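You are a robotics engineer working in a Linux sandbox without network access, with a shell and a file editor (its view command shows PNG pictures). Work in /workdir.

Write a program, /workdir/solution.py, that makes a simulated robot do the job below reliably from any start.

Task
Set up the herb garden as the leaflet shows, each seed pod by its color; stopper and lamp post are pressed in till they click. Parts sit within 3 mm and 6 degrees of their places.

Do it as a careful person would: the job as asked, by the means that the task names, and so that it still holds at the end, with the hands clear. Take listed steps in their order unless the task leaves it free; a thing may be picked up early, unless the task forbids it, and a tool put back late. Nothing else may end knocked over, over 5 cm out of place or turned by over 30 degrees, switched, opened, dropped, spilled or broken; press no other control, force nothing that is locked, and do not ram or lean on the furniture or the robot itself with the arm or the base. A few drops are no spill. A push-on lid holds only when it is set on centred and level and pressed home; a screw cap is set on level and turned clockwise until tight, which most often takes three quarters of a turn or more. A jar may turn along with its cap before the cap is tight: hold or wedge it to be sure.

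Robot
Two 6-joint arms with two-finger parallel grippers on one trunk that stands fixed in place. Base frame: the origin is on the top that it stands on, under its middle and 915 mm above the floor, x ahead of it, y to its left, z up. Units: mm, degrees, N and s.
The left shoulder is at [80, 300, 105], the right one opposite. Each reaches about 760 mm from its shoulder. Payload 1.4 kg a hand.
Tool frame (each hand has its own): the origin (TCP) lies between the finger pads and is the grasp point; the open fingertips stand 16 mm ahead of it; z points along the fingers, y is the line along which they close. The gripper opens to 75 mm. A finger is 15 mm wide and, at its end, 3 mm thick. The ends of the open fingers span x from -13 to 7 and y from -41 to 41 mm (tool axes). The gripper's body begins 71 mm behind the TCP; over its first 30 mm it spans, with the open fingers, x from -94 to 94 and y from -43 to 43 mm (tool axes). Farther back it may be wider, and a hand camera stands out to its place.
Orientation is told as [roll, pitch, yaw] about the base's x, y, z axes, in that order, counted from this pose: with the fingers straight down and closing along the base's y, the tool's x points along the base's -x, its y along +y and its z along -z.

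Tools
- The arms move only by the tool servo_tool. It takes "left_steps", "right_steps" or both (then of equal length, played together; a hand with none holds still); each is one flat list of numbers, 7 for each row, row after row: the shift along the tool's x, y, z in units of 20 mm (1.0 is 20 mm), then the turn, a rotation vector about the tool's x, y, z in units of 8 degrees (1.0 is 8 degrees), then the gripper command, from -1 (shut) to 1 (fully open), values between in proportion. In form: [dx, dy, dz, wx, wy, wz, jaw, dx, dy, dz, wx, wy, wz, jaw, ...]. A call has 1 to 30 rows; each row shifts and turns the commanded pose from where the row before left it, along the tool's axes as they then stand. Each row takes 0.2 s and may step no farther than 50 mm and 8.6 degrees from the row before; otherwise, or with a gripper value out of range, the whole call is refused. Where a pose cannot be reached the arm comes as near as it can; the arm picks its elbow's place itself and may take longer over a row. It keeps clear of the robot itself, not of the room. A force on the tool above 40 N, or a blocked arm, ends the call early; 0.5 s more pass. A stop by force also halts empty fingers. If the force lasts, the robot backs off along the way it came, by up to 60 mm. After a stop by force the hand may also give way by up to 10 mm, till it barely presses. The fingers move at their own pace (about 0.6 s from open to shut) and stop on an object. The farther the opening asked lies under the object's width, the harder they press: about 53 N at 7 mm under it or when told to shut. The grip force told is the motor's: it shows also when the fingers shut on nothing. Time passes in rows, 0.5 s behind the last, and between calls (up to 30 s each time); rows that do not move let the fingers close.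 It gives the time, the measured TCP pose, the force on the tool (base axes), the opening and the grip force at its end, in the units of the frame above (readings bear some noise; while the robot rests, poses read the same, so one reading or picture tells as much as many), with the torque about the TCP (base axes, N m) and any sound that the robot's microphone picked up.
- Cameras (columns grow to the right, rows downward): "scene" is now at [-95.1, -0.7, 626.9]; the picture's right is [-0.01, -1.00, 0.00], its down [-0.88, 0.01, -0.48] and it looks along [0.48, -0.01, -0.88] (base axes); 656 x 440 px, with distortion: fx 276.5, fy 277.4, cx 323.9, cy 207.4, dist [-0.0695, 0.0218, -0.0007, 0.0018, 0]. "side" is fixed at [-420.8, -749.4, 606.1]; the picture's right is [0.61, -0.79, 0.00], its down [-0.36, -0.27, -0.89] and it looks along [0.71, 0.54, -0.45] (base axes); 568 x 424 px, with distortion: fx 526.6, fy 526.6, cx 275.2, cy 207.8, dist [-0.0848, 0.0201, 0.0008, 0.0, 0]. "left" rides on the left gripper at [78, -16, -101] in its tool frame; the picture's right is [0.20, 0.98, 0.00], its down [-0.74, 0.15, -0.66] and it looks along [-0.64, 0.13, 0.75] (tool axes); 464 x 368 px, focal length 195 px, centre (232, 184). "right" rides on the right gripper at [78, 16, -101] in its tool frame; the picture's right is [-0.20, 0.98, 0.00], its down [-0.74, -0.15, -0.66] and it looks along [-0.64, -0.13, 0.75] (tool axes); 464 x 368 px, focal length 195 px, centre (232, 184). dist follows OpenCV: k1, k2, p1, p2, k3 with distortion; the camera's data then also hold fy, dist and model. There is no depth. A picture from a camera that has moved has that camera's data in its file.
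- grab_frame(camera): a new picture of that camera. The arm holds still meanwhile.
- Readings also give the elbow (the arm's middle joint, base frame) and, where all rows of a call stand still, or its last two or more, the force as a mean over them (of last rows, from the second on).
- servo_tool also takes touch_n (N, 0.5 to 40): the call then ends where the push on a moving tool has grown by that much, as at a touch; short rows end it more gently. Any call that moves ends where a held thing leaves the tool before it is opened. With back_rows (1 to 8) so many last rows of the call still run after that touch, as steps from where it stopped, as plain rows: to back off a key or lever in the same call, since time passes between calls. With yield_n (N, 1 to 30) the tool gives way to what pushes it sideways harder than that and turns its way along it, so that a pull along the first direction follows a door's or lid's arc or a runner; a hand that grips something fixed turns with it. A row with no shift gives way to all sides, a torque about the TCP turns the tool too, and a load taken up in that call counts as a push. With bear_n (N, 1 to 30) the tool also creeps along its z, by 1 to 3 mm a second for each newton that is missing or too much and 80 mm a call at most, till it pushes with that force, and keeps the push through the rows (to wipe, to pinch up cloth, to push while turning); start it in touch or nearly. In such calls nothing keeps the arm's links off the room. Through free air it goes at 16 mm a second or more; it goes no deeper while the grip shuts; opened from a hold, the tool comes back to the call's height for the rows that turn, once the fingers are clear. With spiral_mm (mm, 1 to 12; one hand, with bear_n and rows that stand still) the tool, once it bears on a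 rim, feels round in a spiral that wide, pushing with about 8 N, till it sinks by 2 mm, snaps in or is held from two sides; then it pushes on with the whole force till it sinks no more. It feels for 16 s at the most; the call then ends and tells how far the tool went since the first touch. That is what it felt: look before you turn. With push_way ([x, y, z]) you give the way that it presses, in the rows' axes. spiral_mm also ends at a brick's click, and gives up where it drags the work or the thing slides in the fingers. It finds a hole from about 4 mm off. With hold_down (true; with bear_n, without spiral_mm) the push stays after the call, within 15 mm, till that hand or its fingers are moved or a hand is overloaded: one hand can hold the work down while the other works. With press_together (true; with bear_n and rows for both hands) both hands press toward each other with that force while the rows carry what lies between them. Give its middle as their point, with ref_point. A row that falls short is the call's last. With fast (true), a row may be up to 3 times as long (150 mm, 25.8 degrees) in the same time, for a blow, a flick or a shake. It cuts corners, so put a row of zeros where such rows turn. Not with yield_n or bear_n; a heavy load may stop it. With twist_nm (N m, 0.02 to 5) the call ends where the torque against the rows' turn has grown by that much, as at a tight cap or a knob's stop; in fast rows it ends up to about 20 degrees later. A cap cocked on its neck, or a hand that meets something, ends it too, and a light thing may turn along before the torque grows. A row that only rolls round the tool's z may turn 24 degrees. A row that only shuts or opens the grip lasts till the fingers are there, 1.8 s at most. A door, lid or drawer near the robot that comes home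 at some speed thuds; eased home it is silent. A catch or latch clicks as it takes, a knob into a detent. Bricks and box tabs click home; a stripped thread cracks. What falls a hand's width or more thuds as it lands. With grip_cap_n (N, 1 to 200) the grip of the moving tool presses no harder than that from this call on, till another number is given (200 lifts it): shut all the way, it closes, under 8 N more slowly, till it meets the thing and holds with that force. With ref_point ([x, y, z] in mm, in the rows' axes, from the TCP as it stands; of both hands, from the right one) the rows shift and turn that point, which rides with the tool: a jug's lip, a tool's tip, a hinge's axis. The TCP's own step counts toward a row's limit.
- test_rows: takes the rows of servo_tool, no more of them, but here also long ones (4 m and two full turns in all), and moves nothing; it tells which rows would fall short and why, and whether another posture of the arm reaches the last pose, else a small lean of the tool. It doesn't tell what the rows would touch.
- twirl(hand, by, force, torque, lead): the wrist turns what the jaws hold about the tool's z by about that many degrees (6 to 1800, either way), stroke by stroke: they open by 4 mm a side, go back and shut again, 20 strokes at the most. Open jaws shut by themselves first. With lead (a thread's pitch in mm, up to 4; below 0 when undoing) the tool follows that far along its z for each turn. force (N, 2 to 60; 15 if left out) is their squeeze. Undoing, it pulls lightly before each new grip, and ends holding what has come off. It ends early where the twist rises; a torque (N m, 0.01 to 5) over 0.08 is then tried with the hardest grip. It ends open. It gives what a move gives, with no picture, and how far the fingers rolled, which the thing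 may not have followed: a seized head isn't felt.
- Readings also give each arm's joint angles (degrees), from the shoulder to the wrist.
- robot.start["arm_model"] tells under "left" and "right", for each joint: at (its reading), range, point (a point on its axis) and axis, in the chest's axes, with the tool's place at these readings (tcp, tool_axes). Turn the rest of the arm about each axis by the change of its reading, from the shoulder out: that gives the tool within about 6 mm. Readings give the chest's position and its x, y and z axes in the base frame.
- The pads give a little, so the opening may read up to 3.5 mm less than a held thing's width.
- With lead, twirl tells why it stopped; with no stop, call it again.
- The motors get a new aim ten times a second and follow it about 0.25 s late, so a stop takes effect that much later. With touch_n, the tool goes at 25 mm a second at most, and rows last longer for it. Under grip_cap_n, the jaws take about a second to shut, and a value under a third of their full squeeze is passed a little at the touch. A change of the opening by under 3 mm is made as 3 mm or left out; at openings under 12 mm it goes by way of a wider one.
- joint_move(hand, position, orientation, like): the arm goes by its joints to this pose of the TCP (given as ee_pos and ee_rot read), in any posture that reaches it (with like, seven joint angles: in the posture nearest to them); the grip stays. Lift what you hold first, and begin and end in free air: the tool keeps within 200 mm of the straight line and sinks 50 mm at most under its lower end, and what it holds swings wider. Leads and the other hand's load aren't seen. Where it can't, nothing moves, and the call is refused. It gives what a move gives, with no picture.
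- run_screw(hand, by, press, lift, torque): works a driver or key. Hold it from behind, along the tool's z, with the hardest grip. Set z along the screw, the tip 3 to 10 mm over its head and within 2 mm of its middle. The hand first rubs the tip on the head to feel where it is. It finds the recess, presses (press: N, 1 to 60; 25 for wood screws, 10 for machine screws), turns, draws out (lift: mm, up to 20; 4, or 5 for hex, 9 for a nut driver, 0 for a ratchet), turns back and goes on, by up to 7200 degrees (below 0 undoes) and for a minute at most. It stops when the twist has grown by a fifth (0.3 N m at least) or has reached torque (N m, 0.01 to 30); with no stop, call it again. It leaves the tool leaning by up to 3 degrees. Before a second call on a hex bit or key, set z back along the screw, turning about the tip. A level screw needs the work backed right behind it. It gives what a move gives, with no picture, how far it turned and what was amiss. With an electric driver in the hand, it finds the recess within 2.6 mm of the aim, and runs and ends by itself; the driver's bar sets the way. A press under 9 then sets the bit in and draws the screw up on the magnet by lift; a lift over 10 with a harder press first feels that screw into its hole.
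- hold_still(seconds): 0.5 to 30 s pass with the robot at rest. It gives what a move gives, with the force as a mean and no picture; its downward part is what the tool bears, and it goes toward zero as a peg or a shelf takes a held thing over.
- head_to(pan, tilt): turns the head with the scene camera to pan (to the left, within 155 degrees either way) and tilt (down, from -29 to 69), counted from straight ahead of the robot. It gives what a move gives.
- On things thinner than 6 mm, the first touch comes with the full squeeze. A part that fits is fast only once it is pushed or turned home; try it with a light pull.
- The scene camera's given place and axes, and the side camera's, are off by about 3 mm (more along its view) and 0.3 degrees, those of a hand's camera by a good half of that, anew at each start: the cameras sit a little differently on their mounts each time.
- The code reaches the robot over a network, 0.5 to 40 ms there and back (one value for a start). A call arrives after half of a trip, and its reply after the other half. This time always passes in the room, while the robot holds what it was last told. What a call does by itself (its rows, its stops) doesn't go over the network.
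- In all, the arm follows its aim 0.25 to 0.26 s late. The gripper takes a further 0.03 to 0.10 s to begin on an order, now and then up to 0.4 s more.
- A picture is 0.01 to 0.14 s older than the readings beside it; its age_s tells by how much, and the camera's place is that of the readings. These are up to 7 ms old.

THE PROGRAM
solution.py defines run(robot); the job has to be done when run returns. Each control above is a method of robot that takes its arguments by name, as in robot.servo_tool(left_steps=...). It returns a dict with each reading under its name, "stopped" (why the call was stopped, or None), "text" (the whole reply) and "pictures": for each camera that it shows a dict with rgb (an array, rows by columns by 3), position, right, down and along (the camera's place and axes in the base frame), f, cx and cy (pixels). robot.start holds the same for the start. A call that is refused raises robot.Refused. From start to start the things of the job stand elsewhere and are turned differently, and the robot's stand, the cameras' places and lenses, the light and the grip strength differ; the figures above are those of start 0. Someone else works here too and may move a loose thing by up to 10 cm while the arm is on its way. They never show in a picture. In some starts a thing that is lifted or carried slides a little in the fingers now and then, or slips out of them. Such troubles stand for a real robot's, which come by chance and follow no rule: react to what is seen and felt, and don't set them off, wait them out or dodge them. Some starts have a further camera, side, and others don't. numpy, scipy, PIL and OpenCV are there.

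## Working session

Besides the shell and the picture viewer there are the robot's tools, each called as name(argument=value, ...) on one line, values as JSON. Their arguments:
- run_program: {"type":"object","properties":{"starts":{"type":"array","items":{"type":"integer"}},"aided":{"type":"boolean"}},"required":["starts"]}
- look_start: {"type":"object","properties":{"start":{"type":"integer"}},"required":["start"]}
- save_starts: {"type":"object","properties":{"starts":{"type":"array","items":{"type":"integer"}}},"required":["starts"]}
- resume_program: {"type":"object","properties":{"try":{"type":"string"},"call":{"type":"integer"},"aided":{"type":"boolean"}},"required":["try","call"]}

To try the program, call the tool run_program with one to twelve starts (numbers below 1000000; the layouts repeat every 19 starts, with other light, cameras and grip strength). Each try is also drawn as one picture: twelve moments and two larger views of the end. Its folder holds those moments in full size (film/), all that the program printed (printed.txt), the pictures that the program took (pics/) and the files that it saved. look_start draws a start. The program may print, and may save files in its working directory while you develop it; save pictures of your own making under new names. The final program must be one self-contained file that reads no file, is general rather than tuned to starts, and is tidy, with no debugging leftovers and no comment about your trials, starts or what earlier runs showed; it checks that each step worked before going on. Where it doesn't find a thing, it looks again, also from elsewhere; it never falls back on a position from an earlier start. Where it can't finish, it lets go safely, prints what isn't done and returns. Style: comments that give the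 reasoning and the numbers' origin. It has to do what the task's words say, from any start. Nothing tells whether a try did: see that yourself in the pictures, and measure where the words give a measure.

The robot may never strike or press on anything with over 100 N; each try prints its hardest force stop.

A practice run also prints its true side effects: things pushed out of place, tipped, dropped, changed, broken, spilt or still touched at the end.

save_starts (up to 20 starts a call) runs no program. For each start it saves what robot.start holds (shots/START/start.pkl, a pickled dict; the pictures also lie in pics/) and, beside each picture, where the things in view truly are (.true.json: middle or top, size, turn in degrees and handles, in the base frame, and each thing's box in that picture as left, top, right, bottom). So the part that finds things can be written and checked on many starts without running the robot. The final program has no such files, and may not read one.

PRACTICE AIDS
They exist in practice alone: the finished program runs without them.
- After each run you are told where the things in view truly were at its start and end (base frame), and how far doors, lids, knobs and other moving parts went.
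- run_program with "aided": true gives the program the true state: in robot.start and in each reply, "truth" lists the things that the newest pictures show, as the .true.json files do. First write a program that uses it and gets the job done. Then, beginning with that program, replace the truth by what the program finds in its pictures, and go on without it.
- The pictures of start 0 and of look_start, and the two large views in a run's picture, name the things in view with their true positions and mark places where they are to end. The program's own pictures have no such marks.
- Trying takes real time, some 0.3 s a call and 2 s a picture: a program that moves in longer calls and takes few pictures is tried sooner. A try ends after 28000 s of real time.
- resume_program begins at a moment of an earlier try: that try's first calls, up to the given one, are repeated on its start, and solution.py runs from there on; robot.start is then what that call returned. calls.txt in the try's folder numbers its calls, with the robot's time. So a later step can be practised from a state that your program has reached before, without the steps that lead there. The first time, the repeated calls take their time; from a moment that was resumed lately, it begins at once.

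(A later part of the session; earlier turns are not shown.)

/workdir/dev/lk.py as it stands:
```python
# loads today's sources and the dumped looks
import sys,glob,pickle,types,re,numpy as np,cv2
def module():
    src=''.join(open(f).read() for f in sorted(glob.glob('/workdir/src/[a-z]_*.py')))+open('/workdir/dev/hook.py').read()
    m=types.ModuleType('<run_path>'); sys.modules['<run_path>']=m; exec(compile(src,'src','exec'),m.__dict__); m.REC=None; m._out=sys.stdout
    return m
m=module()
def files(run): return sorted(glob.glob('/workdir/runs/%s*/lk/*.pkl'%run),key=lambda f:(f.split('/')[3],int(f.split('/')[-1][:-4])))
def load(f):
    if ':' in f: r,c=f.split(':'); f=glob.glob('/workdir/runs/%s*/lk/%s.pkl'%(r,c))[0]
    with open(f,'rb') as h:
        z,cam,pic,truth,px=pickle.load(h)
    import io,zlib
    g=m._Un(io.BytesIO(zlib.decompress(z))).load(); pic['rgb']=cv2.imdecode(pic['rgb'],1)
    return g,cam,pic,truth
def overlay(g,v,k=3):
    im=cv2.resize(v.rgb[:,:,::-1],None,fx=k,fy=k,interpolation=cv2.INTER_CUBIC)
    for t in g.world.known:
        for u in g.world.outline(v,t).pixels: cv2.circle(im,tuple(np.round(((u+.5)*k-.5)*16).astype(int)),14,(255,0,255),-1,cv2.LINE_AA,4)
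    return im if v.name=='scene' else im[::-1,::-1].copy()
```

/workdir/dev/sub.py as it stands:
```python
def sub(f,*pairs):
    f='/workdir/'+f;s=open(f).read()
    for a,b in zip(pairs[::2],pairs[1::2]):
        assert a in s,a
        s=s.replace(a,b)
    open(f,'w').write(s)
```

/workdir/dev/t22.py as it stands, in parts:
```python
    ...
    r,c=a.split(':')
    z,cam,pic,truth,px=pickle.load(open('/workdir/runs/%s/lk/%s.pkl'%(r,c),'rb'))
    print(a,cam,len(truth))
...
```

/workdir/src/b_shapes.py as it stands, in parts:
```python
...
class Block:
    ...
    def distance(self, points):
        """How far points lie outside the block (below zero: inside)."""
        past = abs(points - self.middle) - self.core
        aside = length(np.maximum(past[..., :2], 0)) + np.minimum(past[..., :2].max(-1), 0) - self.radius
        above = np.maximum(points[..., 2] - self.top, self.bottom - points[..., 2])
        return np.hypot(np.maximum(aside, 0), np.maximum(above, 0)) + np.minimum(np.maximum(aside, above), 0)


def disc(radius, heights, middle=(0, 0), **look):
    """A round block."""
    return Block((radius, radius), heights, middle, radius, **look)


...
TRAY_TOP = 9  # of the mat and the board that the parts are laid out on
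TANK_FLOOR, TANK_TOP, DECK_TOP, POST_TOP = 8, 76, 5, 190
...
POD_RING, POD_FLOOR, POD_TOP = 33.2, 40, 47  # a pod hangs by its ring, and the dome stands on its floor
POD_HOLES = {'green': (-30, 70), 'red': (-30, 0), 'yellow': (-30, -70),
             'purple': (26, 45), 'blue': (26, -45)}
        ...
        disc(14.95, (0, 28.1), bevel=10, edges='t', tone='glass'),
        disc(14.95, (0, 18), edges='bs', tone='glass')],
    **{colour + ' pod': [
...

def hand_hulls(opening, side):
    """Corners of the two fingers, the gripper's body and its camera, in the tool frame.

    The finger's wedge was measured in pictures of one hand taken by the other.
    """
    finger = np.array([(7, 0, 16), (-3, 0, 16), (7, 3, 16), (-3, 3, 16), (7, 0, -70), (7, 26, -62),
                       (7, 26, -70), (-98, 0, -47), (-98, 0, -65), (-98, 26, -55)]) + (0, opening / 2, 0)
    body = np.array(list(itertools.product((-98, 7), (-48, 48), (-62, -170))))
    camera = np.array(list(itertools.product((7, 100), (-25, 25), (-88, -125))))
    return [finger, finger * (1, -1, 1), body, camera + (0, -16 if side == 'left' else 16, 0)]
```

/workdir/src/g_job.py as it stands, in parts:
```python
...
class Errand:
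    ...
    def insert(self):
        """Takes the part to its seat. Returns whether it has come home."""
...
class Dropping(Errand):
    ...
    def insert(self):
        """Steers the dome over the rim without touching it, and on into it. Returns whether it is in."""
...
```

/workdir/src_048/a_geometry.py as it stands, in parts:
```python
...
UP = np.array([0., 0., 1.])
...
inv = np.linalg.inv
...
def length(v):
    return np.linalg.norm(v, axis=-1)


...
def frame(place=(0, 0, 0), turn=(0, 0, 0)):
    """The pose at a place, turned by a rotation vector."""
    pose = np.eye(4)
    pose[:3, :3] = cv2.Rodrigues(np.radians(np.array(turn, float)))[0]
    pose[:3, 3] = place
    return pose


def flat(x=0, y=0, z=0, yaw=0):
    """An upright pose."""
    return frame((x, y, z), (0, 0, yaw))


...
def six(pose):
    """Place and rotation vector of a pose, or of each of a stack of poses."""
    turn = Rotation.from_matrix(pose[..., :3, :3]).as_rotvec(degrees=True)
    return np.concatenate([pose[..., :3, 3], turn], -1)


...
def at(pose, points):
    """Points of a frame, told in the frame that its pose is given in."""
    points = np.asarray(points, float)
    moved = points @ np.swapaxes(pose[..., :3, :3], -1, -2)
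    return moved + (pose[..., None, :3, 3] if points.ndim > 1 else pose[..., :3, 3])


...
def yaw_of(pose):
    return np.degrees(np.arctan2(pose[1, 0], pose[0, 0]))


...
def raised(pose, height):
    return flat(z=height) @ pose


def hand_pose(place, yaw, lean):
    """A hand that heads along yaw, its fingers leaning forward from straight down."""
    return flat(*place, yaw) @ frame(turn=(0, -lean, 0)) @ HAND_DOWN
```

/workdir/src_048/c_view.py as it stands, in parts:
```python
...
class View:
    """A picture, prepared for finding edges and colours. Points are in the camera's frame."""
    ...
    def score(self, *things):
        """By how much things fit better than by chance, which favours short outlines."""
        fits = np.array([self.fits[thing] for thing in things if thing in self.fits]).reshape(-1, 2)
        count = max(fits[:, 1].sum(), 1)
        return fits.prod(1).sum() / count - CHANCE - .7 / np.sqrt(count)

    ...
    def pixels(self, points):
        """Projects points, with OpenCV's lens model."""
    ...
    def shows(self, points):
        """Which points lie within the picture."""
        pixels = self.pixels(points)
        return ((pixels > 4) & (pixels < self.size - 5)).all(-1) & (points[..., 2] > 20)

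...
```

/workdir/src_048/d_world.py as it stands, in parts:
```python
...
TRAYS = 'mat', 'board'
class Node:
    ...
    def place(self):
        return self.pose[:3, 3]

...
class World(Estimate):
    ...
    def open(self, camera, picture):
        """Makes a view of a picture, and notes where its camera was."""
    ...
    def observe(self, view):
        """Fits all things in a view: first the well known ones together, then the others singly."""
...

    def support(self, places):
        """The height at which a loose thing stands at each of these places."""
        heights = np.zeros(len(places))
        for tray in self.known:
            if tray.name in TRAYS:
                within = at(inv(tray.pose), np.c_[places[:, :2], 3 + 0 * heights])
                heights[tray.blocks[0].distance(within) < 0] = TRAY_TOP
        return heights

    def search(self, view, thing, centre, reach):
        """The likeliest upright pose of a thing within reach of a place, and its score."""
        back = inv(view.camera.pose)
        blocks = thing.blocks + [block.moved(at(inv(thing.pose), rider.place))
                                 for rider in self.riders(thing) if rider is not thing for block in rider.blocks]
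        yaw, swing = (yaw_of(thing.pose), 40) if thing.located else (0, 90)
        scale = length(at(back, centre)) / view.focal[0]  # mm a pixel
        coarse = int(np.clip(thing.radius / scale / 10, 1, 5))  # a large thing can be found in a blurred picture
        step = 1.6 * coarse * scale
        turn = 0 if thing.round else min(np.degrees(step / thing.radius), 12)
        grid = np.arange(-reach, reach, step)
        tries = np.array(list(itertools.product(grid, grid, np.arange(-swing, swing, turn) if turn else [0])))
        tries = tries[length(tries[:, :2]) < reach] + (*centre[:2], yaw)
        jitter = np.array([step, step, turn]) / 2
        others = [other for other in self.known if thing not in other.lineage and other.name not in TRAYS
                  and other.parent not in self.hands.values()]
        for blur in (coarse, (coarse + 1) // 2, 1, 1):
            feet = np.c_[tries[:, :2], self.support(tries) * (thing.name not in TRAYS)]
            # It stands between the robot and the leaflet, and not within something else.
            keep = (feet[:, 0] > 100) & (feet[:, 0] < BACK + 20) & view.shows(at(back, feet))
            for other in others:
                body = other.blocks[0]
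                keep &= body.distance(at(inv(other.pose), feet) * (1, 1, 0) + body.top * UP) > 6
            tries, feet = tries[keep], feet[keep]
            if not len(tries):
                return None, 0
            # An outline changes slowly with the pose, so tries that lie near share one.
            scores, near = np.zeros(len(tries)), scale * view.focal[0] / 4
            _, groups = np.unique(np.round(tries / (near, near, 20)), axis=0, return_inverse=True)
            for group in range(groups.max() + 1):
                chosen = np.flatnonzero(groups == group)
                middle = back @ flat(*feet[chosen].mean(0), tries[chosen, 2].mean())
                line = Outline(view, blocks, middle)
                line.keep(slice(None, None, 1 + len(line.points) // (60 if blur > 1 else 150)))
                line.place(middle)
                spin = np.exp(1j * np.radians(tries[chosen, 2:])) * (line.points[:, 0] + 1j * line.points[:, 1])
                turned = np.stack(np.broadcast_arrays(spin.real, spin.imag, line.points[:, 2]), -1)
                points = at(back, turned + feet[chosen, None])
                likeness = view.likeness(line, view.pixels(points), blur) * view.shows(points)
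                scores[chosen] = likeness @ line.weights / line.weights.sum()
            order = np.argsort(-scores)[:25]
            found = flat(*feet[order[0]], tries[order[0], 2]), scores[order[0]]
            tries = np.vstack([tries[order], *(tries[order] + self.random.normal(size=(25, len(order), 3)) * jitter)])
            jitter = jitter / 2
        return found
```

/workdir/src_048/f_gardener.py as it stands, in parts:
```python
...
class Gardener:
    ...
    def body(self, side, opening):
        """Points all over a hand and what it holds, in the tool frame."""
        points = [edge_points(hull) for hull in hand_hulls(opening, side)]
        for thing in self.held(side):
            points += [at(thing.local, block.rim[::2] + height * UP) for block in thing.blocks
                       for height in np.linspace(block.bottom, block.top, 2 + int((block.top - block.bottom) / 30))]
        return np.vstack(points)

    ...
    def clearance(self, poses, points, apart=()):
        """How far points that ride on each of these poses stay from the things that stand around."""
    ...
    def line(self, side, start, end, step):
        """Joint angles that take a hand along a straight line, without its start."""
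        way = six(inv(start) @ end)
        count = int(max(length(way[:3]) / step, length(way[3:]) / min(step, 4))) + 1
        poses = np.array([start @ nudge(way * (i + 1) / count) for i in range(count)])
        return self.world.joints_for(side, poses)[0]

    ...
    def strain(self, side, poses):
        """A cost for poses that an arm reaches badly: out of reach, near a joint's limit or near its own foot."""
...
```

```bash
cd /workdir && sed -n 95,110p src/a_geometry.py && sed -n 1,200p src/e_arm.py
```

```text
    return (angle + 180) % 360 - 180


def raised(pose, height):
    return flat(z=height) @ pose


def hand_pose(place, yaw, lean):
    """A hand that heads along yaw, its fingers leaning forward from straight down."""
    return flat(*place, yaw) @ frame(turn=(0, -lean, 0)) @ HAND_DOWN


# ---------------------------------------------------------------------- arms

class Trouble(Exception):
    """Something did not work out."""


class Arm:
    """One arm's kinematics and motions, in terms of the angles that it reads.

    Each joint is a spring that drags its link against dry friction, so a link stays
    put while its command is within a band round it. The figures were measured by
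    pressing on the counter and by watching small steps with the hand's camera.
    """

    JOINTS = [0, 1, 3, 4, 5, 6]  # the third of the seven told joints does not exist
    STIFFNESS = np.radians([80, 80, 80, 10, 10, 10])  # N m a degree
    BACKLASH = np.array([.15, 0, 0, 0, .1, .1])  # gravity takes it out of the three others

    def __init__(self, robot, side):
        self.robot, self.side = robot, side
        model = robot.start['arm_model'][side]
        chest = from_axes(robot.start['chest position'], robot.start['chest axes'])
        self.zero = np.array(model['at'])[self.JOINTS]
        self.limits = np.array(model['range'])[self.JOINTS].T
        self.limits[0, 2] = 33  # with a straighter elbow the wrist no longer follows its command
        self.axes = unit(np.array(model['axis'])[self.JOINTS]) @ chest[:3, :3].T
        self.pivots = at(chest, np.array(model['point'])[self.JOINTS])
        self.tool = chest @ from_axes(model['tcp'], model['tool_axes'])
        self.twists = np.zeros((6, 4, 4))
        for twist, axis, pivot in zip(self.twists, self.axes, self.pivots):
            twist[:3] = np.c_[skew(axis), np.cross(pivot, axis)]
        self.joints, self.clicked, self.partner = self.zero, False, None
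        self.holding = 0  # the width of what the fingers hold
        self.take(robot.start)
        self.aim = self.read  # the commanded pose, which the rows step on from
        self.astray = False  # after a stop, it is only surely known once synced in free air
        self.jaw, self.push = 1., np.zeros(6)
        # The friction bands' middles and half widths are kept up to date as it moves.
        self.middle, self.band = np.zeros(6), np.array([.35, 1, .8, .7, .65, .55])

    def take(self, reply):
        """Notes the readings of a reply."""
        turn = Rotation.from_euler('xyz', reply[self.side + '_ee_rot'], degrees=True)
        self.settle(frame(reply[self.side + '_ee_pos'], turn.as_rotvec(degrees=True)) @ HAND_DOWN)
        self.width = reply[self.side + '_width']
        self.clicked |= 'snap' in reply['text'] or 'click' in reply['text']
        note(force=(self, reply))

    def settle(self, read):
        """Notes the read pose. The motors' angles follow from it finer than they are told."""
        motors = self.solve(read, spare=None)[0]
        self.joints = np.clip(self.joints, motors - self.BACKLASH, motors + self.BACKLASH)
        self.read, self.pose = read, self.forward(self.joints)[0]

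    def forward(self, joints):
        """Tool poses, Jacobians and pivots for one set or a stack of joint angles."""
        angle = np.radians(joints - self.zero)[..., None, None]
        turns = np.eye(4) + np.sin(angle) * self.twists + (1 - np.cos(angle)) * (self.twists @ self.twists)
        links = np.stack(list(itertools.accumulate(np.moveaxis(turns, -3, 0), np.matmul)), -3)
        pose = links[..., 5, :, :] @ self.tool
        axes = (links[..., :3, :3] @ self.axes[..., None])[..., 0]
        pivots = (links[..., :3, :3] @ self.pivots[..., None])[..., 0] + links[..., :3, 3]
        shifts = np.radians(np.cross(axes, pose[..., None, :3, 3] - pivots))
        return pose, np.swapaxes(np.concatenate([shifts, axes], -1), -1, -2), pivots

    def solve(self, poses, spare=2.5):
        """Joint angles for one pose or a stack, and by how much they miss (mm + degrees).

        Each joint keeps spare degrees from its limit, where the place is kept and the
        orientation gives way. Without spare, the posture next to the present one is meant.
        """
        goals = poses.reshape(-1, 4, 4)
        joints = np.tile(self.joints, (len(goals), 1))
        if spare is not None:
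            # Start from the elbow-up posture that is turned toward the goal.
            wrists = at(goals, at(inv(self.tool), self.pivots[5])) - self.pivots[0]
            bearing = np.degrees(np.arctan2(wrists[:, 1], wrists[:, 0]))
            heading = np.degrees(np.arctan2(-goals[:, 0, 1], goals[:, 1, 1]))
            joints[:] = [0, 15, 70, 55, 90, 0]
            joints[:, 0] = bearing * self.axes[0, 2]
            joints[:, 5] = np.clip(wrap(bearing - heading), -100, 100) * (self.axes[5] @ self.tool[:3, 2])
        low, high = (-360, 360) if spare is None else self.limits + [[spare], [-spare]]
        weight = np.array([1, 1, 1, .5, .5, .5])
        for _ in range(40):  # damped least squares, without the joints that press on a limit
            pose, jacobian, _ = self.forward(joints)
            error = six(goals @ inv(pose))
            error[:, :3] = goals[:, :3, 3] - pose[:, :3, 3]
            step = np.zeros_like(joints)
            for _ in range(2):
                free = ~((joints <= low) & (step < 0) | (joints >= high) & (step > 0))
                rows = jacobian * weight[:, None] * free[:, None]
                normal = rows.swapaxes(1, 2) @ rows + 1e-3 * np.eye(6)
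                step = np.linalg.solve(normal, rows.swapaxes(1, 2) @ (error * weight)[..., None])[..., 0]
            joints = np.clip(joints + step * 15 / np.maximum(abs(step).max(1), 15)[:, None], low, high)
            if abs(step).max() < .003:
                break
        miss = length(error[:, :3]) + length(error[:, 3:])
        return joints.reshape(poses.shape[:-2] + (6,)), miss.reshape(poses.shape[:-2])

    def sweep(self, start, end):
        """Joint angles from one posture to another, easing in and out."""
        way = self.forward(np.linspace(start, end, 9))[0]
        steps = six(inv(way[:-1]) @ way[1:])
        # Easing makes the longest row 1.6 times the mean, which is then still within a row's limits.
        count = int(max(length(steps[:, :3]).sum() / 25, length(steps[:, 3:]).sum() / 4.5)) + 2
        share = (1 - np.cos(np.linspace(0, np.pi, count + 1)[1:, None])) / 2
        return start + share * (end - start)

    def follow(self, path, push=None):
        """Moves through joint angles, leading each joint by its friction.

        A joint that is not to move is commanded to the middle of its band, where the
        command's jitter cannot shift it. With push, the springs are wound up as well.
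        """
        way, anchor, idle, orders = np.zeros(6), self.joints, np.full(6, np.inf), []
        # The shoulder's friction grows with its load; its band is kept for a reach of 350 mm.
        loads = np.ones((len(path), 6))
        loads[:, 1] = length(self.forward(path)[0][:, :2, 3] - self.pivots[0, :2]).clip(200) / 350
        for joints, load in zip(path, loads):
            moved = abs(joints - anchor) > .1
            way, anchor = np.where(moved, np.sign(joints - anchor), way), np.where(moved, joints, anchor)
            idle = np.where(moved, 0, idle + 1)
            orders.append(joints + self.middle + way * self.band * load)
        if push is not None:
            orders = orders + np.linspace(self.push, push + np.zeros(6), len(path) + 1)[1:]
        self.push = np.zeros(6) + (0 if push is None else push)
        self.joints = path[-1] - way  # so that the links end trailing their motors
        arrived = self.command(self.forward(np.array(orders))[0])
        if push is None and arrived and abs(path[-1] - self.joints).max() < 3:
            # What the joints fall short of a free move corrects their bands, a little at a time.
            short = np.clip(path[-1] - self.joints, -.6, .6) * (idle < 4)
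            self.middle = np.clip(self.middle + .25 * short, -2, 2)
            self.band = np.clip(self.band + .3 * way * short, .2, 2)
        return arrived

    def wind_up(self, point, force):
        """How far the commands must lead the joints for a force at a point of the tool."""
        pose, jacobian, _ = self.forward(self.joints)
        wrench = np.r_[np.degrees(force), np.cross(pose[:3, :3] @ point, force)] / 1000
        return jacobian.T @ wrench / self.STIFFNESS

    def command(self, poses, **options):
        """Sends the commanded pose through these poses. Returns whether nothing stopped it."""
        rows, aim = [], self.aim
        for pose in [*poses, poses[-1], poses[-1]]:  # two still rows let the arm come to rest
            # A row may step 50 mm and 8.6 degrees at most.
            way = six(inv(aim) @ pose)
            for left in range(int(max(length(way[:3]) / 48, length(way[3:]) / 8.3)) + 1, 0, -1):
                step = np.round(six(inv(aim) @ pose) / left, 6)
                aim = aim @ nudge(step)
                rows.append([*step[:3] / 20, *step[3:] / 8, self.jaw])
        for first in range(0, len(rows), 30):
            steps = np.ravel(rows[first:first + 30]).tolist()
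            reply = self.robot.servo_tool(**{self.side + '_steps': steps}, **options)
            self.take(reply)
            self.aim, stopped = aim, reply['stopped'] or 'out of reach' in reply['text']
            if stopped:  # a stop resets the commands of both arms
                self.partner.sync()
                self.sync()
                self.astray = True
                break
        if self.holding and self.width < self.holding - 5:  # the pads give by 3.5 mm at most
            self.holding = 0
            raise Trouble('it slipped out of the fingers')
        return not stopped

    def sync(self):
        """Sets the commanded pose to the read one, where it is not known."""
        self.aim, self.astray, self.middle, self.push = self.read, False, np.zeros(6), np.zeros(6)
        turn = Rotation.from_matrix((self.aim @ HAND_DOWN)[:3, :3]).as_euler('xyz', degrees=True)
        try:
            place = self.aim[:3, 3].tolist()
            self.take(self.robot.joint_move(hand=self.side, position=place, orientation=turn.tolist()))
        except self.robot.Refused as refusal:
            print('The', self.side, 'arm goes on from where it is:', refusal)

    def grip(self, opening, **options):
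        """Moves the fingers toward an opening in mm, with the arm relaxed."""
        relaxed = self.forward(self.joints + self.middle)[0]
        self.push = np.zeros(6)
        self.command([relaxed])
        self.set_jaw(opening)
        self.holding = 0
        self.command([relaxed], **options)

    def set_jaw(self, opening):
        """The opening that the fingers take up during the next motion."""
        self.jaw = float(np.clip(opening / 37.5 - 1, -1, 1))
```

```bash
cd /workdir && cat > dev/t95.py <<'E'
import sys; sys.path.insert(0,'dev')
from lk import *
g,cam,pic,truth=load('048_start226:363')
w=g.world; print(g.arms['right'].limits); print(m.six(w['board'].pose))
pts=g.body('right',42)[::2]
for bx,by in ((-95,90),(-70,0),(-70,105),(-45,105),(-70,-90)):
    p=m.at(w['board'].pose,np.array([bx,by,9+15+9.])); print(bx,by,p)
    leans=np.arange(-40,61,10)
    for h in range(-120,121,30):
        P=np.array([m.hand_pose(p,h,l) for l in leans])
        s=np.maximum(g.strain('right',P),g.strain('right',m.raised(P,35))); c=g.clearance(P,pts,[t for t in w.things if t.name=='dome'])
        print('%5d'%h,' '.join('%4.0f/%-3.0f'%(min(a,999),b) for a,b in zip(s,c)))
E
python dev/t95.py
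```

```text
[[-148.  -88.   33.  -88.    2. -118.]
 [ 173.  118.  175.   88.  178.  118.]]
[ 356.6 -412.9    0.5    0.2   -0.1    8.4]
-95 90 [ 249.4 -337.7   33.5]
 -120    2/-2     2/9      3/8      3/8      4/9      5/8     20/7     53/7     87/8    121/4    173/-18
  -90    1/-2     1/9      1/8      2/8      2/9      2/8      3/7      4/7      5/8     21/4     58/-18
  -60   17/-2     2/9      1/8      1/8      1/9      1/8      1/7      1/7      2/8      2/4      3/-18
  -30   61/-5     7/7      0/8      0/8      0/9      0/8      0/7      0/7      1/8      6/4     12/-18
    0   65/-5    11/5      0/8      0/8      0/9     15/8    135/7    283/7    407/8    463/4    449/-18
   30   30/-5     3/8      0/8      0/8      0/9      0/8      1/7      1/7      2/8      6/4     10/-18
   60    0/-2     1/9      1/8      1/8      1/9      2/8      2/7      3/7      3/8      4/4     16/-18
   90    1/-2     2/9      2/8      2/8      3/9      4/8      4/7      8/7     38/8     73/4    109/-18
  120    3/-2     3/9      4/8      5/8     17/9     46/8     76/7    105/7    135/8    185/4    238/-18
-70 0 [ 287.3 -423.2   33.3]
 -120    1/-3     2/9      2/8      3/8      3/8      3/7      4/7      5/7     13/8     45/-4    77/-18
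  -90   17/-3     2/9      1/8      1/8      1/8      2/7      2/7      2/7      2/8      3/4      3/-18
  -60   81/-3    33/9      2/8      0/8      0/8      0/7      1/7      1/7      1/8      1/4      1/-18
  -30  106/-5    54/3      5/7      0/8      0/8      0/7      0/7      0/7      0/8      0/4      4/-18
    0   86/-6    37/-5     2/5      0/8      0/8      0/7      0/7      0/7      0/8      0/4      0/-18
   30   26/-7     3/-6     1/5      1/8      1/8      1/7      1/7      1/7      2/8      2/4      2/-18
   60    1/-5     1/4      2/8      2/8      2/8      3/7      3/7      4/7      4/8      9/4     42/-18
   90    3/-3     3/9      3/8      4/8      4/8      7/7     25/7     54/7     83/8    146/4    171/-18
  120   41/-3    51/9     66/8     83/8    102/8    123/7    144/7    166/7    211/8    243/4    272/-18
-70 105 [ 272.  -319.3   33.6]
 -120    2/-2     3/9      3/9      4/8      5/9     10/8     40/7     72/7    104/8    156/5    178/-18
  -90    1/-2     1/9      2/9      2/8      2/9      3/8      3/7      4/7      6/8     32/5     68/-18
  -60   14/-3     1/5      1/9      1/8      1/9      1/8      1/7      2/7      2/8      3/5      3/-18
  -30   67/-5    15/3      0/9      0/8      0/9      0/8      0/7      0/7      0/8      0/5      3/-18
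    0   79/-5    26/3      1/9      0/8      0/9      0/8      1/7     36/7     87/8    114/5    120/-18
   30   50/-3     5/8      0/9      0/8      0/9      0/8      0/7      1/7      1/8      1/5      1/-18
   60    3/-2     1/9      1/9      1/8      1/9      1/8      2/7      2/7      3/8      3/5      4/-18
   90    1/-2     1/9      2/9      2/8      3/9      3/8      4/7      4/7     12/8     48/5     83/-18
  120    3/-2     3/9      4/9      4/8      7/9     26/8     55/7     85/7    114/8    185/5    216/-18
-45 105 [ 296.7 -315.6   33.7]
 -120    3/-2     3/9      4/9      4/8      5/9     16/8     45/7     75/7    106/8    149/5    173/-18
  -90    1/-2     1/9      2/9      2/8      3/9      3/8      3/7      4/7      6/8     28/5     62/-18
  -60   23/-5     2/-1     1/9      1/8      1/9      1/8      2/7      2/7      2/8      2/5      3/-18
  -30   79/-7    29/-1     1/9      0/8      0/9      0/8      0/7      0/7      0/8      0/5      0/-18
    0   94/-5    41/2      3/9      0/8      0/9      0/8      0/7      0/7      0/8      0/5      7/-18
   30   66/-5    18/4      0/9      0/8      0/9      0/8      0/7      0/7      0/8      1/5      1/-18
   60    5/-2     1/9      1/9      1/8      1/9      1/8      2/7      2/7      2/8      3/5      4/-18
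   90    1/-2     1/9      2/9      2/8      3/9      3/8      4/7      4/7      7/8     35/5     70/-18
  120    3/-2     3/9      4/9      4/8      6/9     22/8     50/7     78/7    107/7    172/-4   202/-18
-70 -90 [ 300.3 -512.2   33.1]
 -120    4/-3     1/9      2/8      2/8      2/8      3/7      3/7      3/7      4/0      4/-4    10/-19
  -90   79/-3    41/9      5/8      1/8      1/8      1/7      1/7      1/7      1/7      1/4      1/-19
  -60  133/-3    83/9     33/8      0/8      0/8      0/7      0/7      0/7      0/7      0/4      0/-19
  -30  140/-3    89/9     37/8      1/8      0/8      0/7      0/7      0/7      0/7      0/4      0/-19
    0   96/-5    54/3     12/8      0/8      0/8      0/7      1/7      1/7      1/7      1/4      1/-19
   30   18/-5     3/-1     1/8      1/8      1/8      2/7      2/7      2/7      2/7      3/4      3/-19
   60    2/-5     2/2      3/8      3/8      3/8      4/7      4/7      5/7     10/7     42/4     93/-19
   90    5/-3     5/9      8/8     16/8     35/8     55/7     78/7    101/7    149/7    175/4    205/-19
  120  138/-3   142/9    150/8    160/8    172/8    186/7    201/7    241/7    260/7    285/4    314/-19
```

```bash
cd /workdir && cat > dev/t96.py <<'E'
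import sys; sys.path.insert(0,'dev')
from lk import *
import pickle
L=sys.argv[1:]
tiles=[]
for k in L:
    r,c=k.split(':'); z,cam,pic,truth,px=pickle.load(open('runs/%s/lk/%s.pkl'%(r,c),'rb')); rgb=cv2.imdecode(pic['rgb'],1)
    t=max((t for t in truth if 'dome' in t['name']),key=lambda t:t['tilt'])
    b=t.get('box') or list(t['boxes'].values())[0] if ('box' in t or 'boxes' in t) else None
    if b is None:
        v=m.View({**pic,'rgb':rgb}); u=v.pixels(m.at(m.inv(v.told),np.array(t['centre'],float))); b=[u[0],u[1],u[0],u[1]]
    if isinstance(b,dict): b=list(b.values())[0]
    cx,cy=int((b[0]+b[2])/2),int((b[1]+b[3])/2); im=cv2.copyMakeBorder(rgb,60,60,60,60,0)[cy+15:cy+105,cx+15:cx+105]
    im=cv2.resize(im[::-1,::-1,::-1],(300,300),interpolation=cv2.INTER_CUBIC); cv2.putText(im,'%s t%d'%(k[-11:],t['tilt']),(2,14),0,.5,(0,0,255),1); tiles.append(im)
while len(tiles)%4: tiles.append(tiles[0]*0)
cv2.imwrite('v/a.png',np.vstack([np.hstack(tiles[i:i+4]) for i in range(0,len(tiles),4)]))
E
python dev/t96.py 038_start122:623 038_start122:627 038_start122:648 038_start122:651 038_start122:654 038_start128:332 038_start128:338 038_start123:366 048_start226:363 048_start226:366 048_start226:390 048_start226:392 041_start200:377 041_start200:383 041_start210:419 042_start45:1490 && echo done
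```

```text
Traceback (most recent call last):
  File "/workdir/dev/t96.py", line 14, in <module>
    im=cv2.resize(im[::-1,::-1,::-1],(300,300),interpolation=cv2.INTER_CUBIC); cv2.putText(im,'%s t%d'%(k[-11:],t['tilt']),(2,14),0,.5,(0,0,255),1); tiles.append(im)
cv2.error: OpenCV(4.12.0) /io/opencv/modules/imgproc/src/resize.cpp:4208: error: (-215:Assertion failed) !ssize.empty() in function 'resize'
```

```bash
cd /workdir && sed -i 's/    if b is None:/    if True:/; s/im=cv2.copyMakeBorder(rgb,60,60,60,60,0)\[cy+15:cy+105,cx+15:cx+105\]/im=cv2.getRectSubPix(rgb,(90,90),(cx,cy))/' dev/t96.py && python dev/t96.py 038_start122:623 038_start122:627 038_start122:648 038_start122:651 038_start122:654 038_start128:332 038_start128:338 038_start123:366 048_start226:363 048_start226:366 048_start226:390 048_start226:392 041_start200:377 041_start200:383 041_start210:419 042_start45:1490 && echo done
```

```text
done
```

View /workdir/v/a.png

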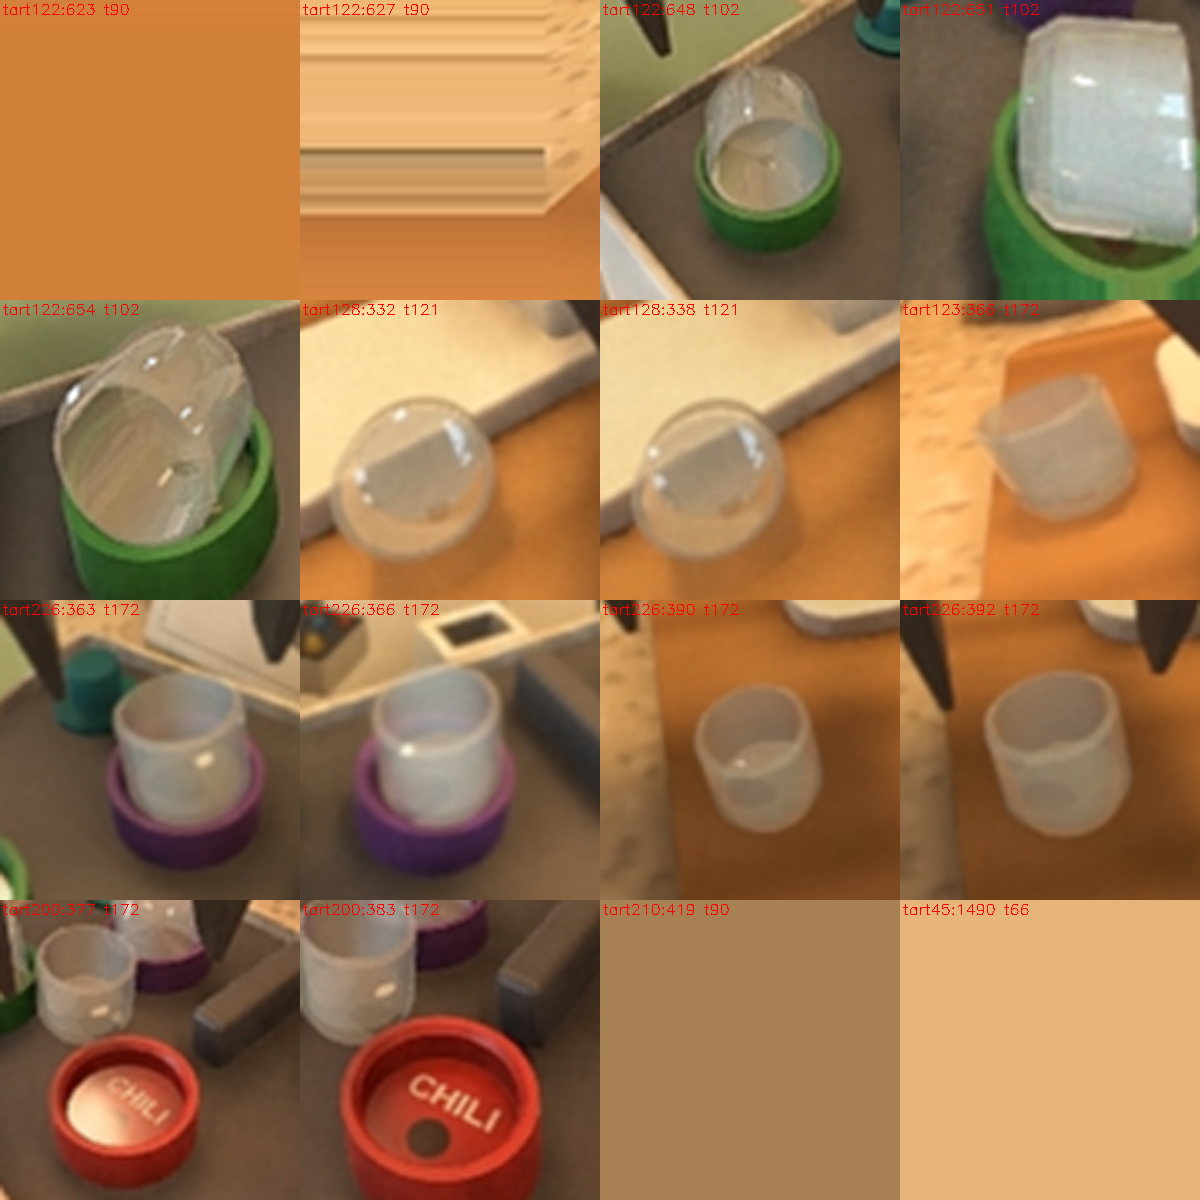

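```bash
cd /workdir && cp -r src src_049 && sed -n 86,94p src/a_geometry.py && sed -n 1,23p src/a_geometry.py && cat > /tmp/ed1.py <<'E'
from sub import sub
sub('src/b_shapes.py',
"""        disc(14.95, (0, 18), edges='bs', tone='glass')],""",
"""        disc(14.95, (0, 18), edges='Bs', tone='glass')],""",
'''def hand_hulls(opening, side):''',
'''def tipped(tilt, rise, aside=0, way=0):
    """A dome's pose against an upright one's, when it is tilted one way and its middle is shifted up and that way."""
    return flat(z=DOME_MIDDLE + rise, yaw=way) @ frame((aside, 0, 0), (0, tilt, 0)) @ flat(z=-DOME_MIDDLE, yaw=-way)


def hand_hulls(opening, side):''',
"""POD_HOLES = {""", """DOME_MIDDLE = 14  # half its height
POD_HOLES = {""")
sub('src/d_world.py',
'''    def support(self, places):
        """The height at which a loose thing stands at each of these places."""
        heights = np.zeros(len(places))
        for tray in self.known:
            if tray.name in TRAYS:
                within = at(inv(tray.pose), np.c_[places[:, :2], 3 + 0 * heights])
                heights[tray.blocks[0].distance(within) < 0] = TRAY_TOP
        return heights

    def search(self, view, thing, centre, reach):
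        """The likeliest upright pose of a thing within reach of a place, and its score."""
''',
'''    def support(self, thing, places):
        """The height at which a loose thing stands at each of these places."""
        heights = np.zeros(len(places))
        for other in self.known:
            if other.name in TRAYS and thing.name not in TRAYS or other.name == 'deck' and thing.name == 'dome':
                over = other.blocks[0].distance(at(inv(other.pose), places) * (1, 1, 0) + 3 * UP) < 0
                heights[over] = TRAY_TOP if other.name in TRAYS else other.place[2] + DECK_TOP
        return heights

    def search(self, view, thing, centre, reach, rest):
        """The likeliest pose of a thing within reach of a place, in one way of resting, and its score."""
''',
'''        yaw, swing = (yaw_of(thing.pose), 40) if thing.located else (0, 90)
''','''        lying = abs(rest[2, 2]) < .9
        yaw, swing = (0, 180) if lying else (yaw_of(thing.pose), 40) if thing.located else (0, 90)
''',
'''        coarse = int(np.clip(thing.radius / scale / 10, 1, 5))  # a large thing can be found in a blurred picture
''','''        # A large thing can be found in a blurred picture. A lying one has to be, or the tries would be too many.
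        coarse = int(np.clip(thing.radius / scale / 10, 1 + lying, 5))
''',
'''        turn = 0 if thing.round else min(''','''        turn = 20 if lying else 0 if thing.round else min(''',
'''            feet = np.c_[tries[:, :2], self.support(tries) * (thing.name not in TRAYS)]
''','''            feet = np.c_[tries[:, :2], self.support(thing, tries * (1, 1, 0))]
''',
'''                keep &= body.distance(at(inv(other.pose), feet) * (1, 1, 0) + body.top * UP) > 6
''','''                local = at(inv(other.pose), feet)
                keep &= (body.distance(local * (1, 1, 0) + body.top * UP) > 6) | (local[:, 2] > body.top - 8)
''',
'''tries[chosen, 2].mean())
''','''tries[chosen, 2].mean()) @ rest
''',
'''                spin = np.exp(1j * np.radians(tries[chosen, 2:])) * (line.points[:, 0] + 1j * line.points[:, 1])
                turned = np.stack(np.broadcast_arrays(spin.real, spin.imag, line.points[:, 2]), -1)
''','''                x, y, z = at(rest, line.points).T
                spin = np.exp(1j * np.radians(tries[chosen, 2:])) * (x + 1j * y)
                turned = np.stack(np.broadcast_arrays(spin.real, spin.imag, z), -1)
''',
'''tries[order[0], 2]), scores''','''tries[order[0], 2]) @ rest, scores''')
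E
PYTHONPATH=/workdir/dev python /tmp/ed1.py && cat > dev/t97.py <<'E'
# attitude search on recorded looks
import sys,time; sys.path.insert(0,'dev')
from lk import *
from multiprocessing import Pool
R=pickle.load(open('dev/t94.pkl','rb'))
RESTS=[m.tipped(0,0),m.tipped(90,1),m.tipped(121,2),m.tipped(180,0)]
def one(job):
    k,c,tilt=job
    try: g,cam,pic,truth=load(k)
    except Exception as e: return None
    w=g.world; c=np.array(c,float)
    for t in w.things:
        if t.name=='dome' and t.located and m.length(t.place-c)<45: t.located=False
    d=next((t for t in w.things if t.name=='dome' and not t.located),None)
    if d is None: return
    m._out=None; m.note=lambda *a,**k:None
    v=w.open(cam,pic); w.observe(v); p=m.at(m.inv(v.camera.pose),c)
    if not v.shows(p) or m.length(p)>300: return
    t0=time.time(); F=[w.search(v,d,c,40,r) for r in RESTS]; b=int(np.argmax([f[1] for f in F]))
    e=m.at(F[b][0],14*m.UP)-c if F[b][0] is not None else 0
    return '%s %s d%.0f true %d -> %d %s %s way %s %.1fs'%(k,cam,m.length(p),tilt,(0,90,121,180)[b],np.array([f[1]*100 for f in F]).round(),e,[round(m.yaw_of(f[0])) for f in F[1:3] if f[0] is not None],time.time()-t0)
if __name__=='__main__':
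    jobs=[];seen={}
    for r in R:
        if r[5][2]<27 or r[5][2]==85:
            key=(r[0],r[3],r[5]); seen[key]=seen.get(key,0)+1
            if seen[key]<=8: jobs.append(('%s:%d'%(r[0],r[1]),r[5],r[3]))
    for run in ('048_start226','048_start220','048_start223','043_start200'):
        n=0
        for f in files(run)[100::7]:
            T=pickle.load(open(f,'rb'))[3] or []
            D=[t for t in T if 'dome' in t['name'] and t['centre'][2]==23 and t['tilt']<3]
            if D: jobs.append(('%s:%s'%(run,f.split('/')[-1][:-4]),D[0]['centre'],0))
    print(len(jobs))
    for s in Pool(2).imap(one,jobs):
        if s: print(s,flush=True)
E
timeout 400 python dev/t97.py 2>&1 | cut -c1-150
```

```text
    turn = pose[:3, :3]
    return np.block([[turn, np.radians(skew(pose[:3, 3]) @ turn)], [0 * turn, turn]])


def yaw_of(pose):
    return np.degrees(np.arctan2(pose[1, 0], pose[0, 0]))


def wrap(angle):
"""Sets up the herb garden: pump, deck, dipstick, stopper, pods, domes, post, hood.

The arms' readings are millimetres and degrees off, and the fits are about a
millimetre, so the cameras do the measuring. Every thing is a few simple blocks
whose outlines are fitted to the edges in the pictures. One Kalman filter keeps
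the poses of all things, hands and cameras, so that a held part is known relative
to its seat. Each part is then looked at, gripped, lined up over its seat, lowered
by feel, let go and looked at again. What is not where it was is searched for, and
a step that goes wrong is begun anew.

Units are mm, degrees and N. Poses are 4 x 4 matrices. A thing's own frame has its
origin in the middle of its foot, x toward its back, y to its left and z up.
"""
import contextlib
import functools
import itertools
from typing import NamedTuple

import cv2
import numpy as np
from scipy.spatial import ConvexHull
from scipy.spatial.transform import Rotation

140
037_start115:334 right d216 true 90 -> 90 [31. 42. 34. 30.] [-32.6 -25.8   0. ] way [-97, 71] 0.8s
037_start115:341 right d181 true 90 -> 90 [28. 47. 39. 30.] [ 0.4 30.6  0. ] way [-89, -25] 0.9s
037_start115:343 right d290 true 90 -> 90 [39. 54. 44. 29.] [ 1.7 -3.6  0. ] way [-112, 66] 0.5s
037_start115:345 right d178 true 90 -> 90 [32. 48. 37. 31.] [ 4.4 28.3 -0. ] way [-104, 168] 0.9s
037_start115:347 right d149 true 90 -> 90 [33. 47. 37. 28.] [ 0.2 29.2 -0. ] way [-91, -16] 1.1s
037_start115:350 right d258 true 90 -> 90 [33. 52. 31. 23.] [ 1.  -2.4  0. ] way [-117, -5] 0.8s
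038_start122:407 right d214 true 90 -> 90 [33. 51. 43. 22.] [-1.2 -5.9  0. ] way [-93, -6] 0.8s
038_start122:414 right d189 true 90 -> 90 [31. 45. 42. 30.] [-10.   23.5   0. ] way [-81, 16] 1.3s
038_start122:416 right d268 true 90 -> 90 [49. 72. 68. 38.] [-1.5 -5.9  0. ] way [-92, -4] 0.8s
038_start122:418 right d260 true 90 -> 90 [35. 43. 37. 25.] [-1.5 -4.7  0. ] way [-96, -2] 0.8s
038_start122:523 right d187 true 172 -> 0 [88. 84. 74. 60.] [ 2.4 -7.8  0. ] way [152, -27] 0.9s
038_start122:525 right d187 true 172 -> 0 [88. 85. 75. 59.] [ 2.6 -8.1  0. ] way [157, -27] 0.8s
038_start122:527 right d187 true 172 -> 0 [85. 80. 70. 64.] [ 2.6 -6.   0. ] way [172, -6] 0.9s
038_start122:529 right d157 true 172 -> 0 [75. 70. 64. 54.] [ 3.  -5.8  0. ] way [179, -5] 0.9s
038_start122:533 right d139 true 172 -> 121 [83. 82. 87. 73.] [-4.8 -4.4  2. ] way [170, -8] 0.9s
038_start122:574 right d187 true 172 -> 0 [75. 71. 64. 62.] [ 2.7 -6.2  0. ] way [179, 6] 0.9s
038_start122:576 right d158 true 172 -> 90 [65. 66. 60. 51.] [-3.5 -5.4  1. ] way [-177, 3] 0.8s
038_start122:580 right d141 true 175 -> 121 [70. 71. 74. 63.] [-5.3 -5.   1. ] way [171, -7] 0.9s
038_start122:623 right d182 true 90 -> 90 [46. 83. 71. 33.] [-4.8 -7.2 -0. ] way [-148, 27] 0.7s
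038_start122:625 right d182 true 90 -> 90 [46. 83. 69. 32.] [-5.2 -7.   0. ] way [-147, 28] 0.8s
038_start122:627 right d188 true 90 -> 90 [86. 95. 90. 58.] [-6.7 -7.5  0. ] way [-158, 31] 0.8s
038_start122:629 right d161 true 90 -> 90 [75. 85. 80. 51.] [-7.5 -7.5  0. ] way [-161, 27] 0.9s
038_start122:633 right d144 true 90 -> 90 [80. 89. 77. 57.] [-7.3 -8.2  0. ] way [-166, 21] 0.9s
038_start123:360 right d219 true 172 -> 0 [88. 76. 87. 58.] [ 5.5 -2.1  0. ] way [-159, 26] 0.9s
038_start123:362 right d196 true 172 -> 0 [108.  97.  95.  70.] [ 5.9 -2.   0. ] way [-162, 22] 0.9s
038_start123:366 right d182 true 172 -> 0 [102.  88.  89.  64.] [ 5.7 -1.9  0. ] way [-165, -151] 1.0s
038_start123:368 right d204 true 172 -> 0 [109. 100. 106.  70.] [ 5.1 -2.2  0. ] way [-163, 29] 0.6s
038_start123:436 right d208 true 172 -> 121 [65. 56. 71. 41.] [-2.7 -4.2  2. ] way [-148, 32] 0.7s
038_start123:438 right d187 true 172 -> 90 [44. 47. 45. 33.] [ 2.2 -0.5  1. ] way [109, 19] 0.8s
038_start123:445 right d197 true 172 -> 121 [47. 51. 55. 36.] [-4.9 -2.1  2. ] way [110, 22] 1.0s
038_start123:534 right d137 true 178 -> 0 [104.  90.  80.  86.] [ 6.7 -4.2  0. ] way [153, -23] 1.4s
038_start123:574 right d185 true 172 -> 0 [83. 78. 72. 63.] [1.2 1.5 0. ] way [-104, 73] 0.9s
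038_start123:576 right d153 true 172 -> 0 [79. 74. 68. 54.] [2.6 1.8 0. ] way [-105, 84] 1.2s
038_start123:581 right d140 true 174 -> 0 [96. 87. 89. 79.] [2.8 3.  0. ] way [-105, 73] 1.0s
038_start123:621 right d179 true 172 -> 121 [76. 67. 77. 56.] [-2.7 -1.9  2. ] way [-172, 8] 0.9s
038_start123:623 right d153 true 172 -> 0 [103.  93. 101.  70.] [ 5.2 -3.   0. ] way [179, 9] 1.0s
038_start123:627 right d138 true 178 -> 0 [103.  87.  73.  80.] [ 8.1 -3.5 -1. ] way [179, -174] 1.1s
038_start123:670 right d178 true 172 -> 0 [86. 74. 83. 66.] [ 4.9 -3.3  0. ] way [-170, 13] 0.9s
038_start123:672 right d152 true 172 -> 0 [102.  93.  94.  74.] [ 5.8 -3.1  0. ] way [177, 5] 1.1s
038_start123:676 right d140 true 171 -> 0 [103. 100.  81.  84.] [ 6.2 -3.5  0. ] way [172, -13] 1.1s
038_start128:330 right d188 true 121 -> 0 [80. 71. 79. 53.] [ 4.2  0.  -2. ] way [100, 175] 0.7s
038_start128:332 right d162 true 121 -> 121 [56. 62. 73. 37.] [ 3.  -0.3 -0. ] way [99, 177] 0.9s
038_start128:336 right d147 true 121 -> 121 [45. 59. 79. 36.] [ 2.   2.6 -0. ] way [177, -170] 0.9s
038_start128:338 right d172 true 121 -> 121 [65. 70. 75. 37.] [ 2.9 -0.6 -0. ] way [99, 174] 0.7s
038_start128:426 right d131 true 120 -> 121 [76. 88. 89. 58.] [ 3.4 -2.7 -1. ] way [-178, 167] 1.4s
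038_start128:448 left d278 true 172 -> 121 [25. 35. 49. 37.] [12.  33.1  2. ] way [125, 36] 0.6s
038_start128:464 right d294 true 172 -> 90 [37. 55. 49. 39.] [ 31.7 -14.5   1. ] way [101, 13] 0.7s
041_start200:377 right d202 true 172 -> 121 [65. 64. 65. 53.] [ 1.2 -3.9  1.9] way [-120, 57] 0.7s
041_start200:380 left d132 true 172 -> 90 [10. 33. 24.  6.] [11.4 -8.1  0.9] way [58, 126] 0.6s
041_start200:383 right d175 true 172 -> 0 [58. 51. 52. 39.] [ 5.1  5.6 -0.1] way [-129, 42] 0.8s
041_start200:386 left d174 true 172 -> 90 [21. 35. 20. 21.] [ 3.4 -3.9  0.9] way [-135, -41] 0.8s
041_start200:392 right d218 true 172 -> 0 [32. 31. 28. 29.] [ 3.6  1.9 -0.1] way [-162, -9] 0.8s
041_start200:394 right d182 true 172 -> 90 [20. 23. 18. 13.] [-0.2 -0.8  0.9] way [-157, 13] 0.8s
041_start209:482 right d203 true 172 -> 121 [54. 52. 58. 45.] [-0.4 -4.8  1.9] way [-120, 63] 0.6s
041_start209:488 right d166 true 172 -> 121 [68. 62. 72. 55.] [-1.1 -4.9  1.9] way [-119, 63] 0.9s
041_start209:491 left d160 true 172 -> 90 [27. 34. 32. 25.] [-35.3  -1.    0.9] way [-155, -25] 0.8s
041_start209:497 right d224 true 172 -> 90 [69. 78. 59. 62.] [ 1.3 -2.9  0.9] way [-124, 64] 0.6s
041_start209:499 right d190 true 172 -> 90 [79. 86. 64. 67.] [ 0.4 -2.5  0.9] way [-129, 59] 0.7s
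041_start209:508 right d199 true 172 -> 90 [76. 85. 65. 66.] [ 0.2 -2.5  0.9] way [-128, 59] 0.6s
048_start226:390 right d181 true 172 -> 90 [116. 124.  96.  96.] [ 0.4 -1.   1. ] way [-166, 17] 0.9s
048_start226:392 right d150 true 172 -> 90 [107. 117. 106.  90.] [-0.2 -0.8  1. ] way [-175, 5] 1.1s
048_start226:396 right d134 true 177 -> 121 [103. 101. 108.  92.] [-1.7 -1.   2. ] way [172, -4] 1.3s
048_start226:449 right d183 true 172 -> 90 [118. 121.  99.  99.] [ 1.  -1.6  1. ] way [-167, 14] 0.8s
048_start226:451 right d151 true 172 -> 90 [110. 116. 108. 101.] [ 0.8 -1.   1. ] way [-175, 10] 1.1s
048_start226:455 right d132 true 176 -> 121 [103. 103. 112.  95.] [-0.5 -1.4  1. ] way [170, -4] 1.1s
048_start226:502 right d185 true 172 -> 0 [118. 115.  99. 100.] [ 6.4 -1.1  0. ] way [180, 1] 0.8s
048_start226:504 right d152 true 172 -> 0 [117. 110. 114. 100.] [ 7.4 -1.6  0. ] way [174, 3] 1.1s
048_start226:508 right d134 true 172 -> 0 [106. 101. 105.  92.] [ 8.4 -2.1  0. ] way [175, 1] 1.3s
048_start226:321 right d221 true 0 -> 0 [91. 77. 81. 58.] [ 3.7 -0.8  0. ] way [-51, 33] 0.7s
048_start226:343 right d153 true 0 -> 0 [116. 110.  85.  83.] [ 2.8 -0.9  0. ] way [179, 10] 1.2s
048_start226:392 right d171 true 0 -> 0 [117. 101.  87.  66.] [ 2.8 -0.7  0. ] way [153, -47] 1.1s
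048_start220:315 right d181 true 0 -> 0 [110.  81.  79.  69.] [ 3.8 -1.5  0. ] way [147, 156] 1.2s
048_start220:392 right d183 true 0 -> 0 [94. 70. 74. 66.] [ 4.7 -1.9  0. ] way [42, -46] 1.2s
048_start223:332 right d139 true 0 -> 0 [86. 67. 65. 49.] [ 3.8 -1.2  0. ] way [176, 166] 1.2s
048_start223:355 right d154 true 0 -> 0 [64. 50. 61. 42.] [ 4.9 -1.2  0. ] way [62, 163] 1.0s
048_start223:377 right d181 true 0 -> 0 [100.  75.  74.  65.] [ 4.9 -1.3  0. ] way [47, -24] 1.0s
048_start223:437 right d153 true 0 -> 0 [77. 69. 68. 54.] [ 6.3 -3.3  0. ] way [125, -32] 1.2s
043_start200:307 right d158 true 0 -> 0 [118. 109.  85.  80.] [ 1.1 -2.   0. ] way [162, -19] 1.2s
```

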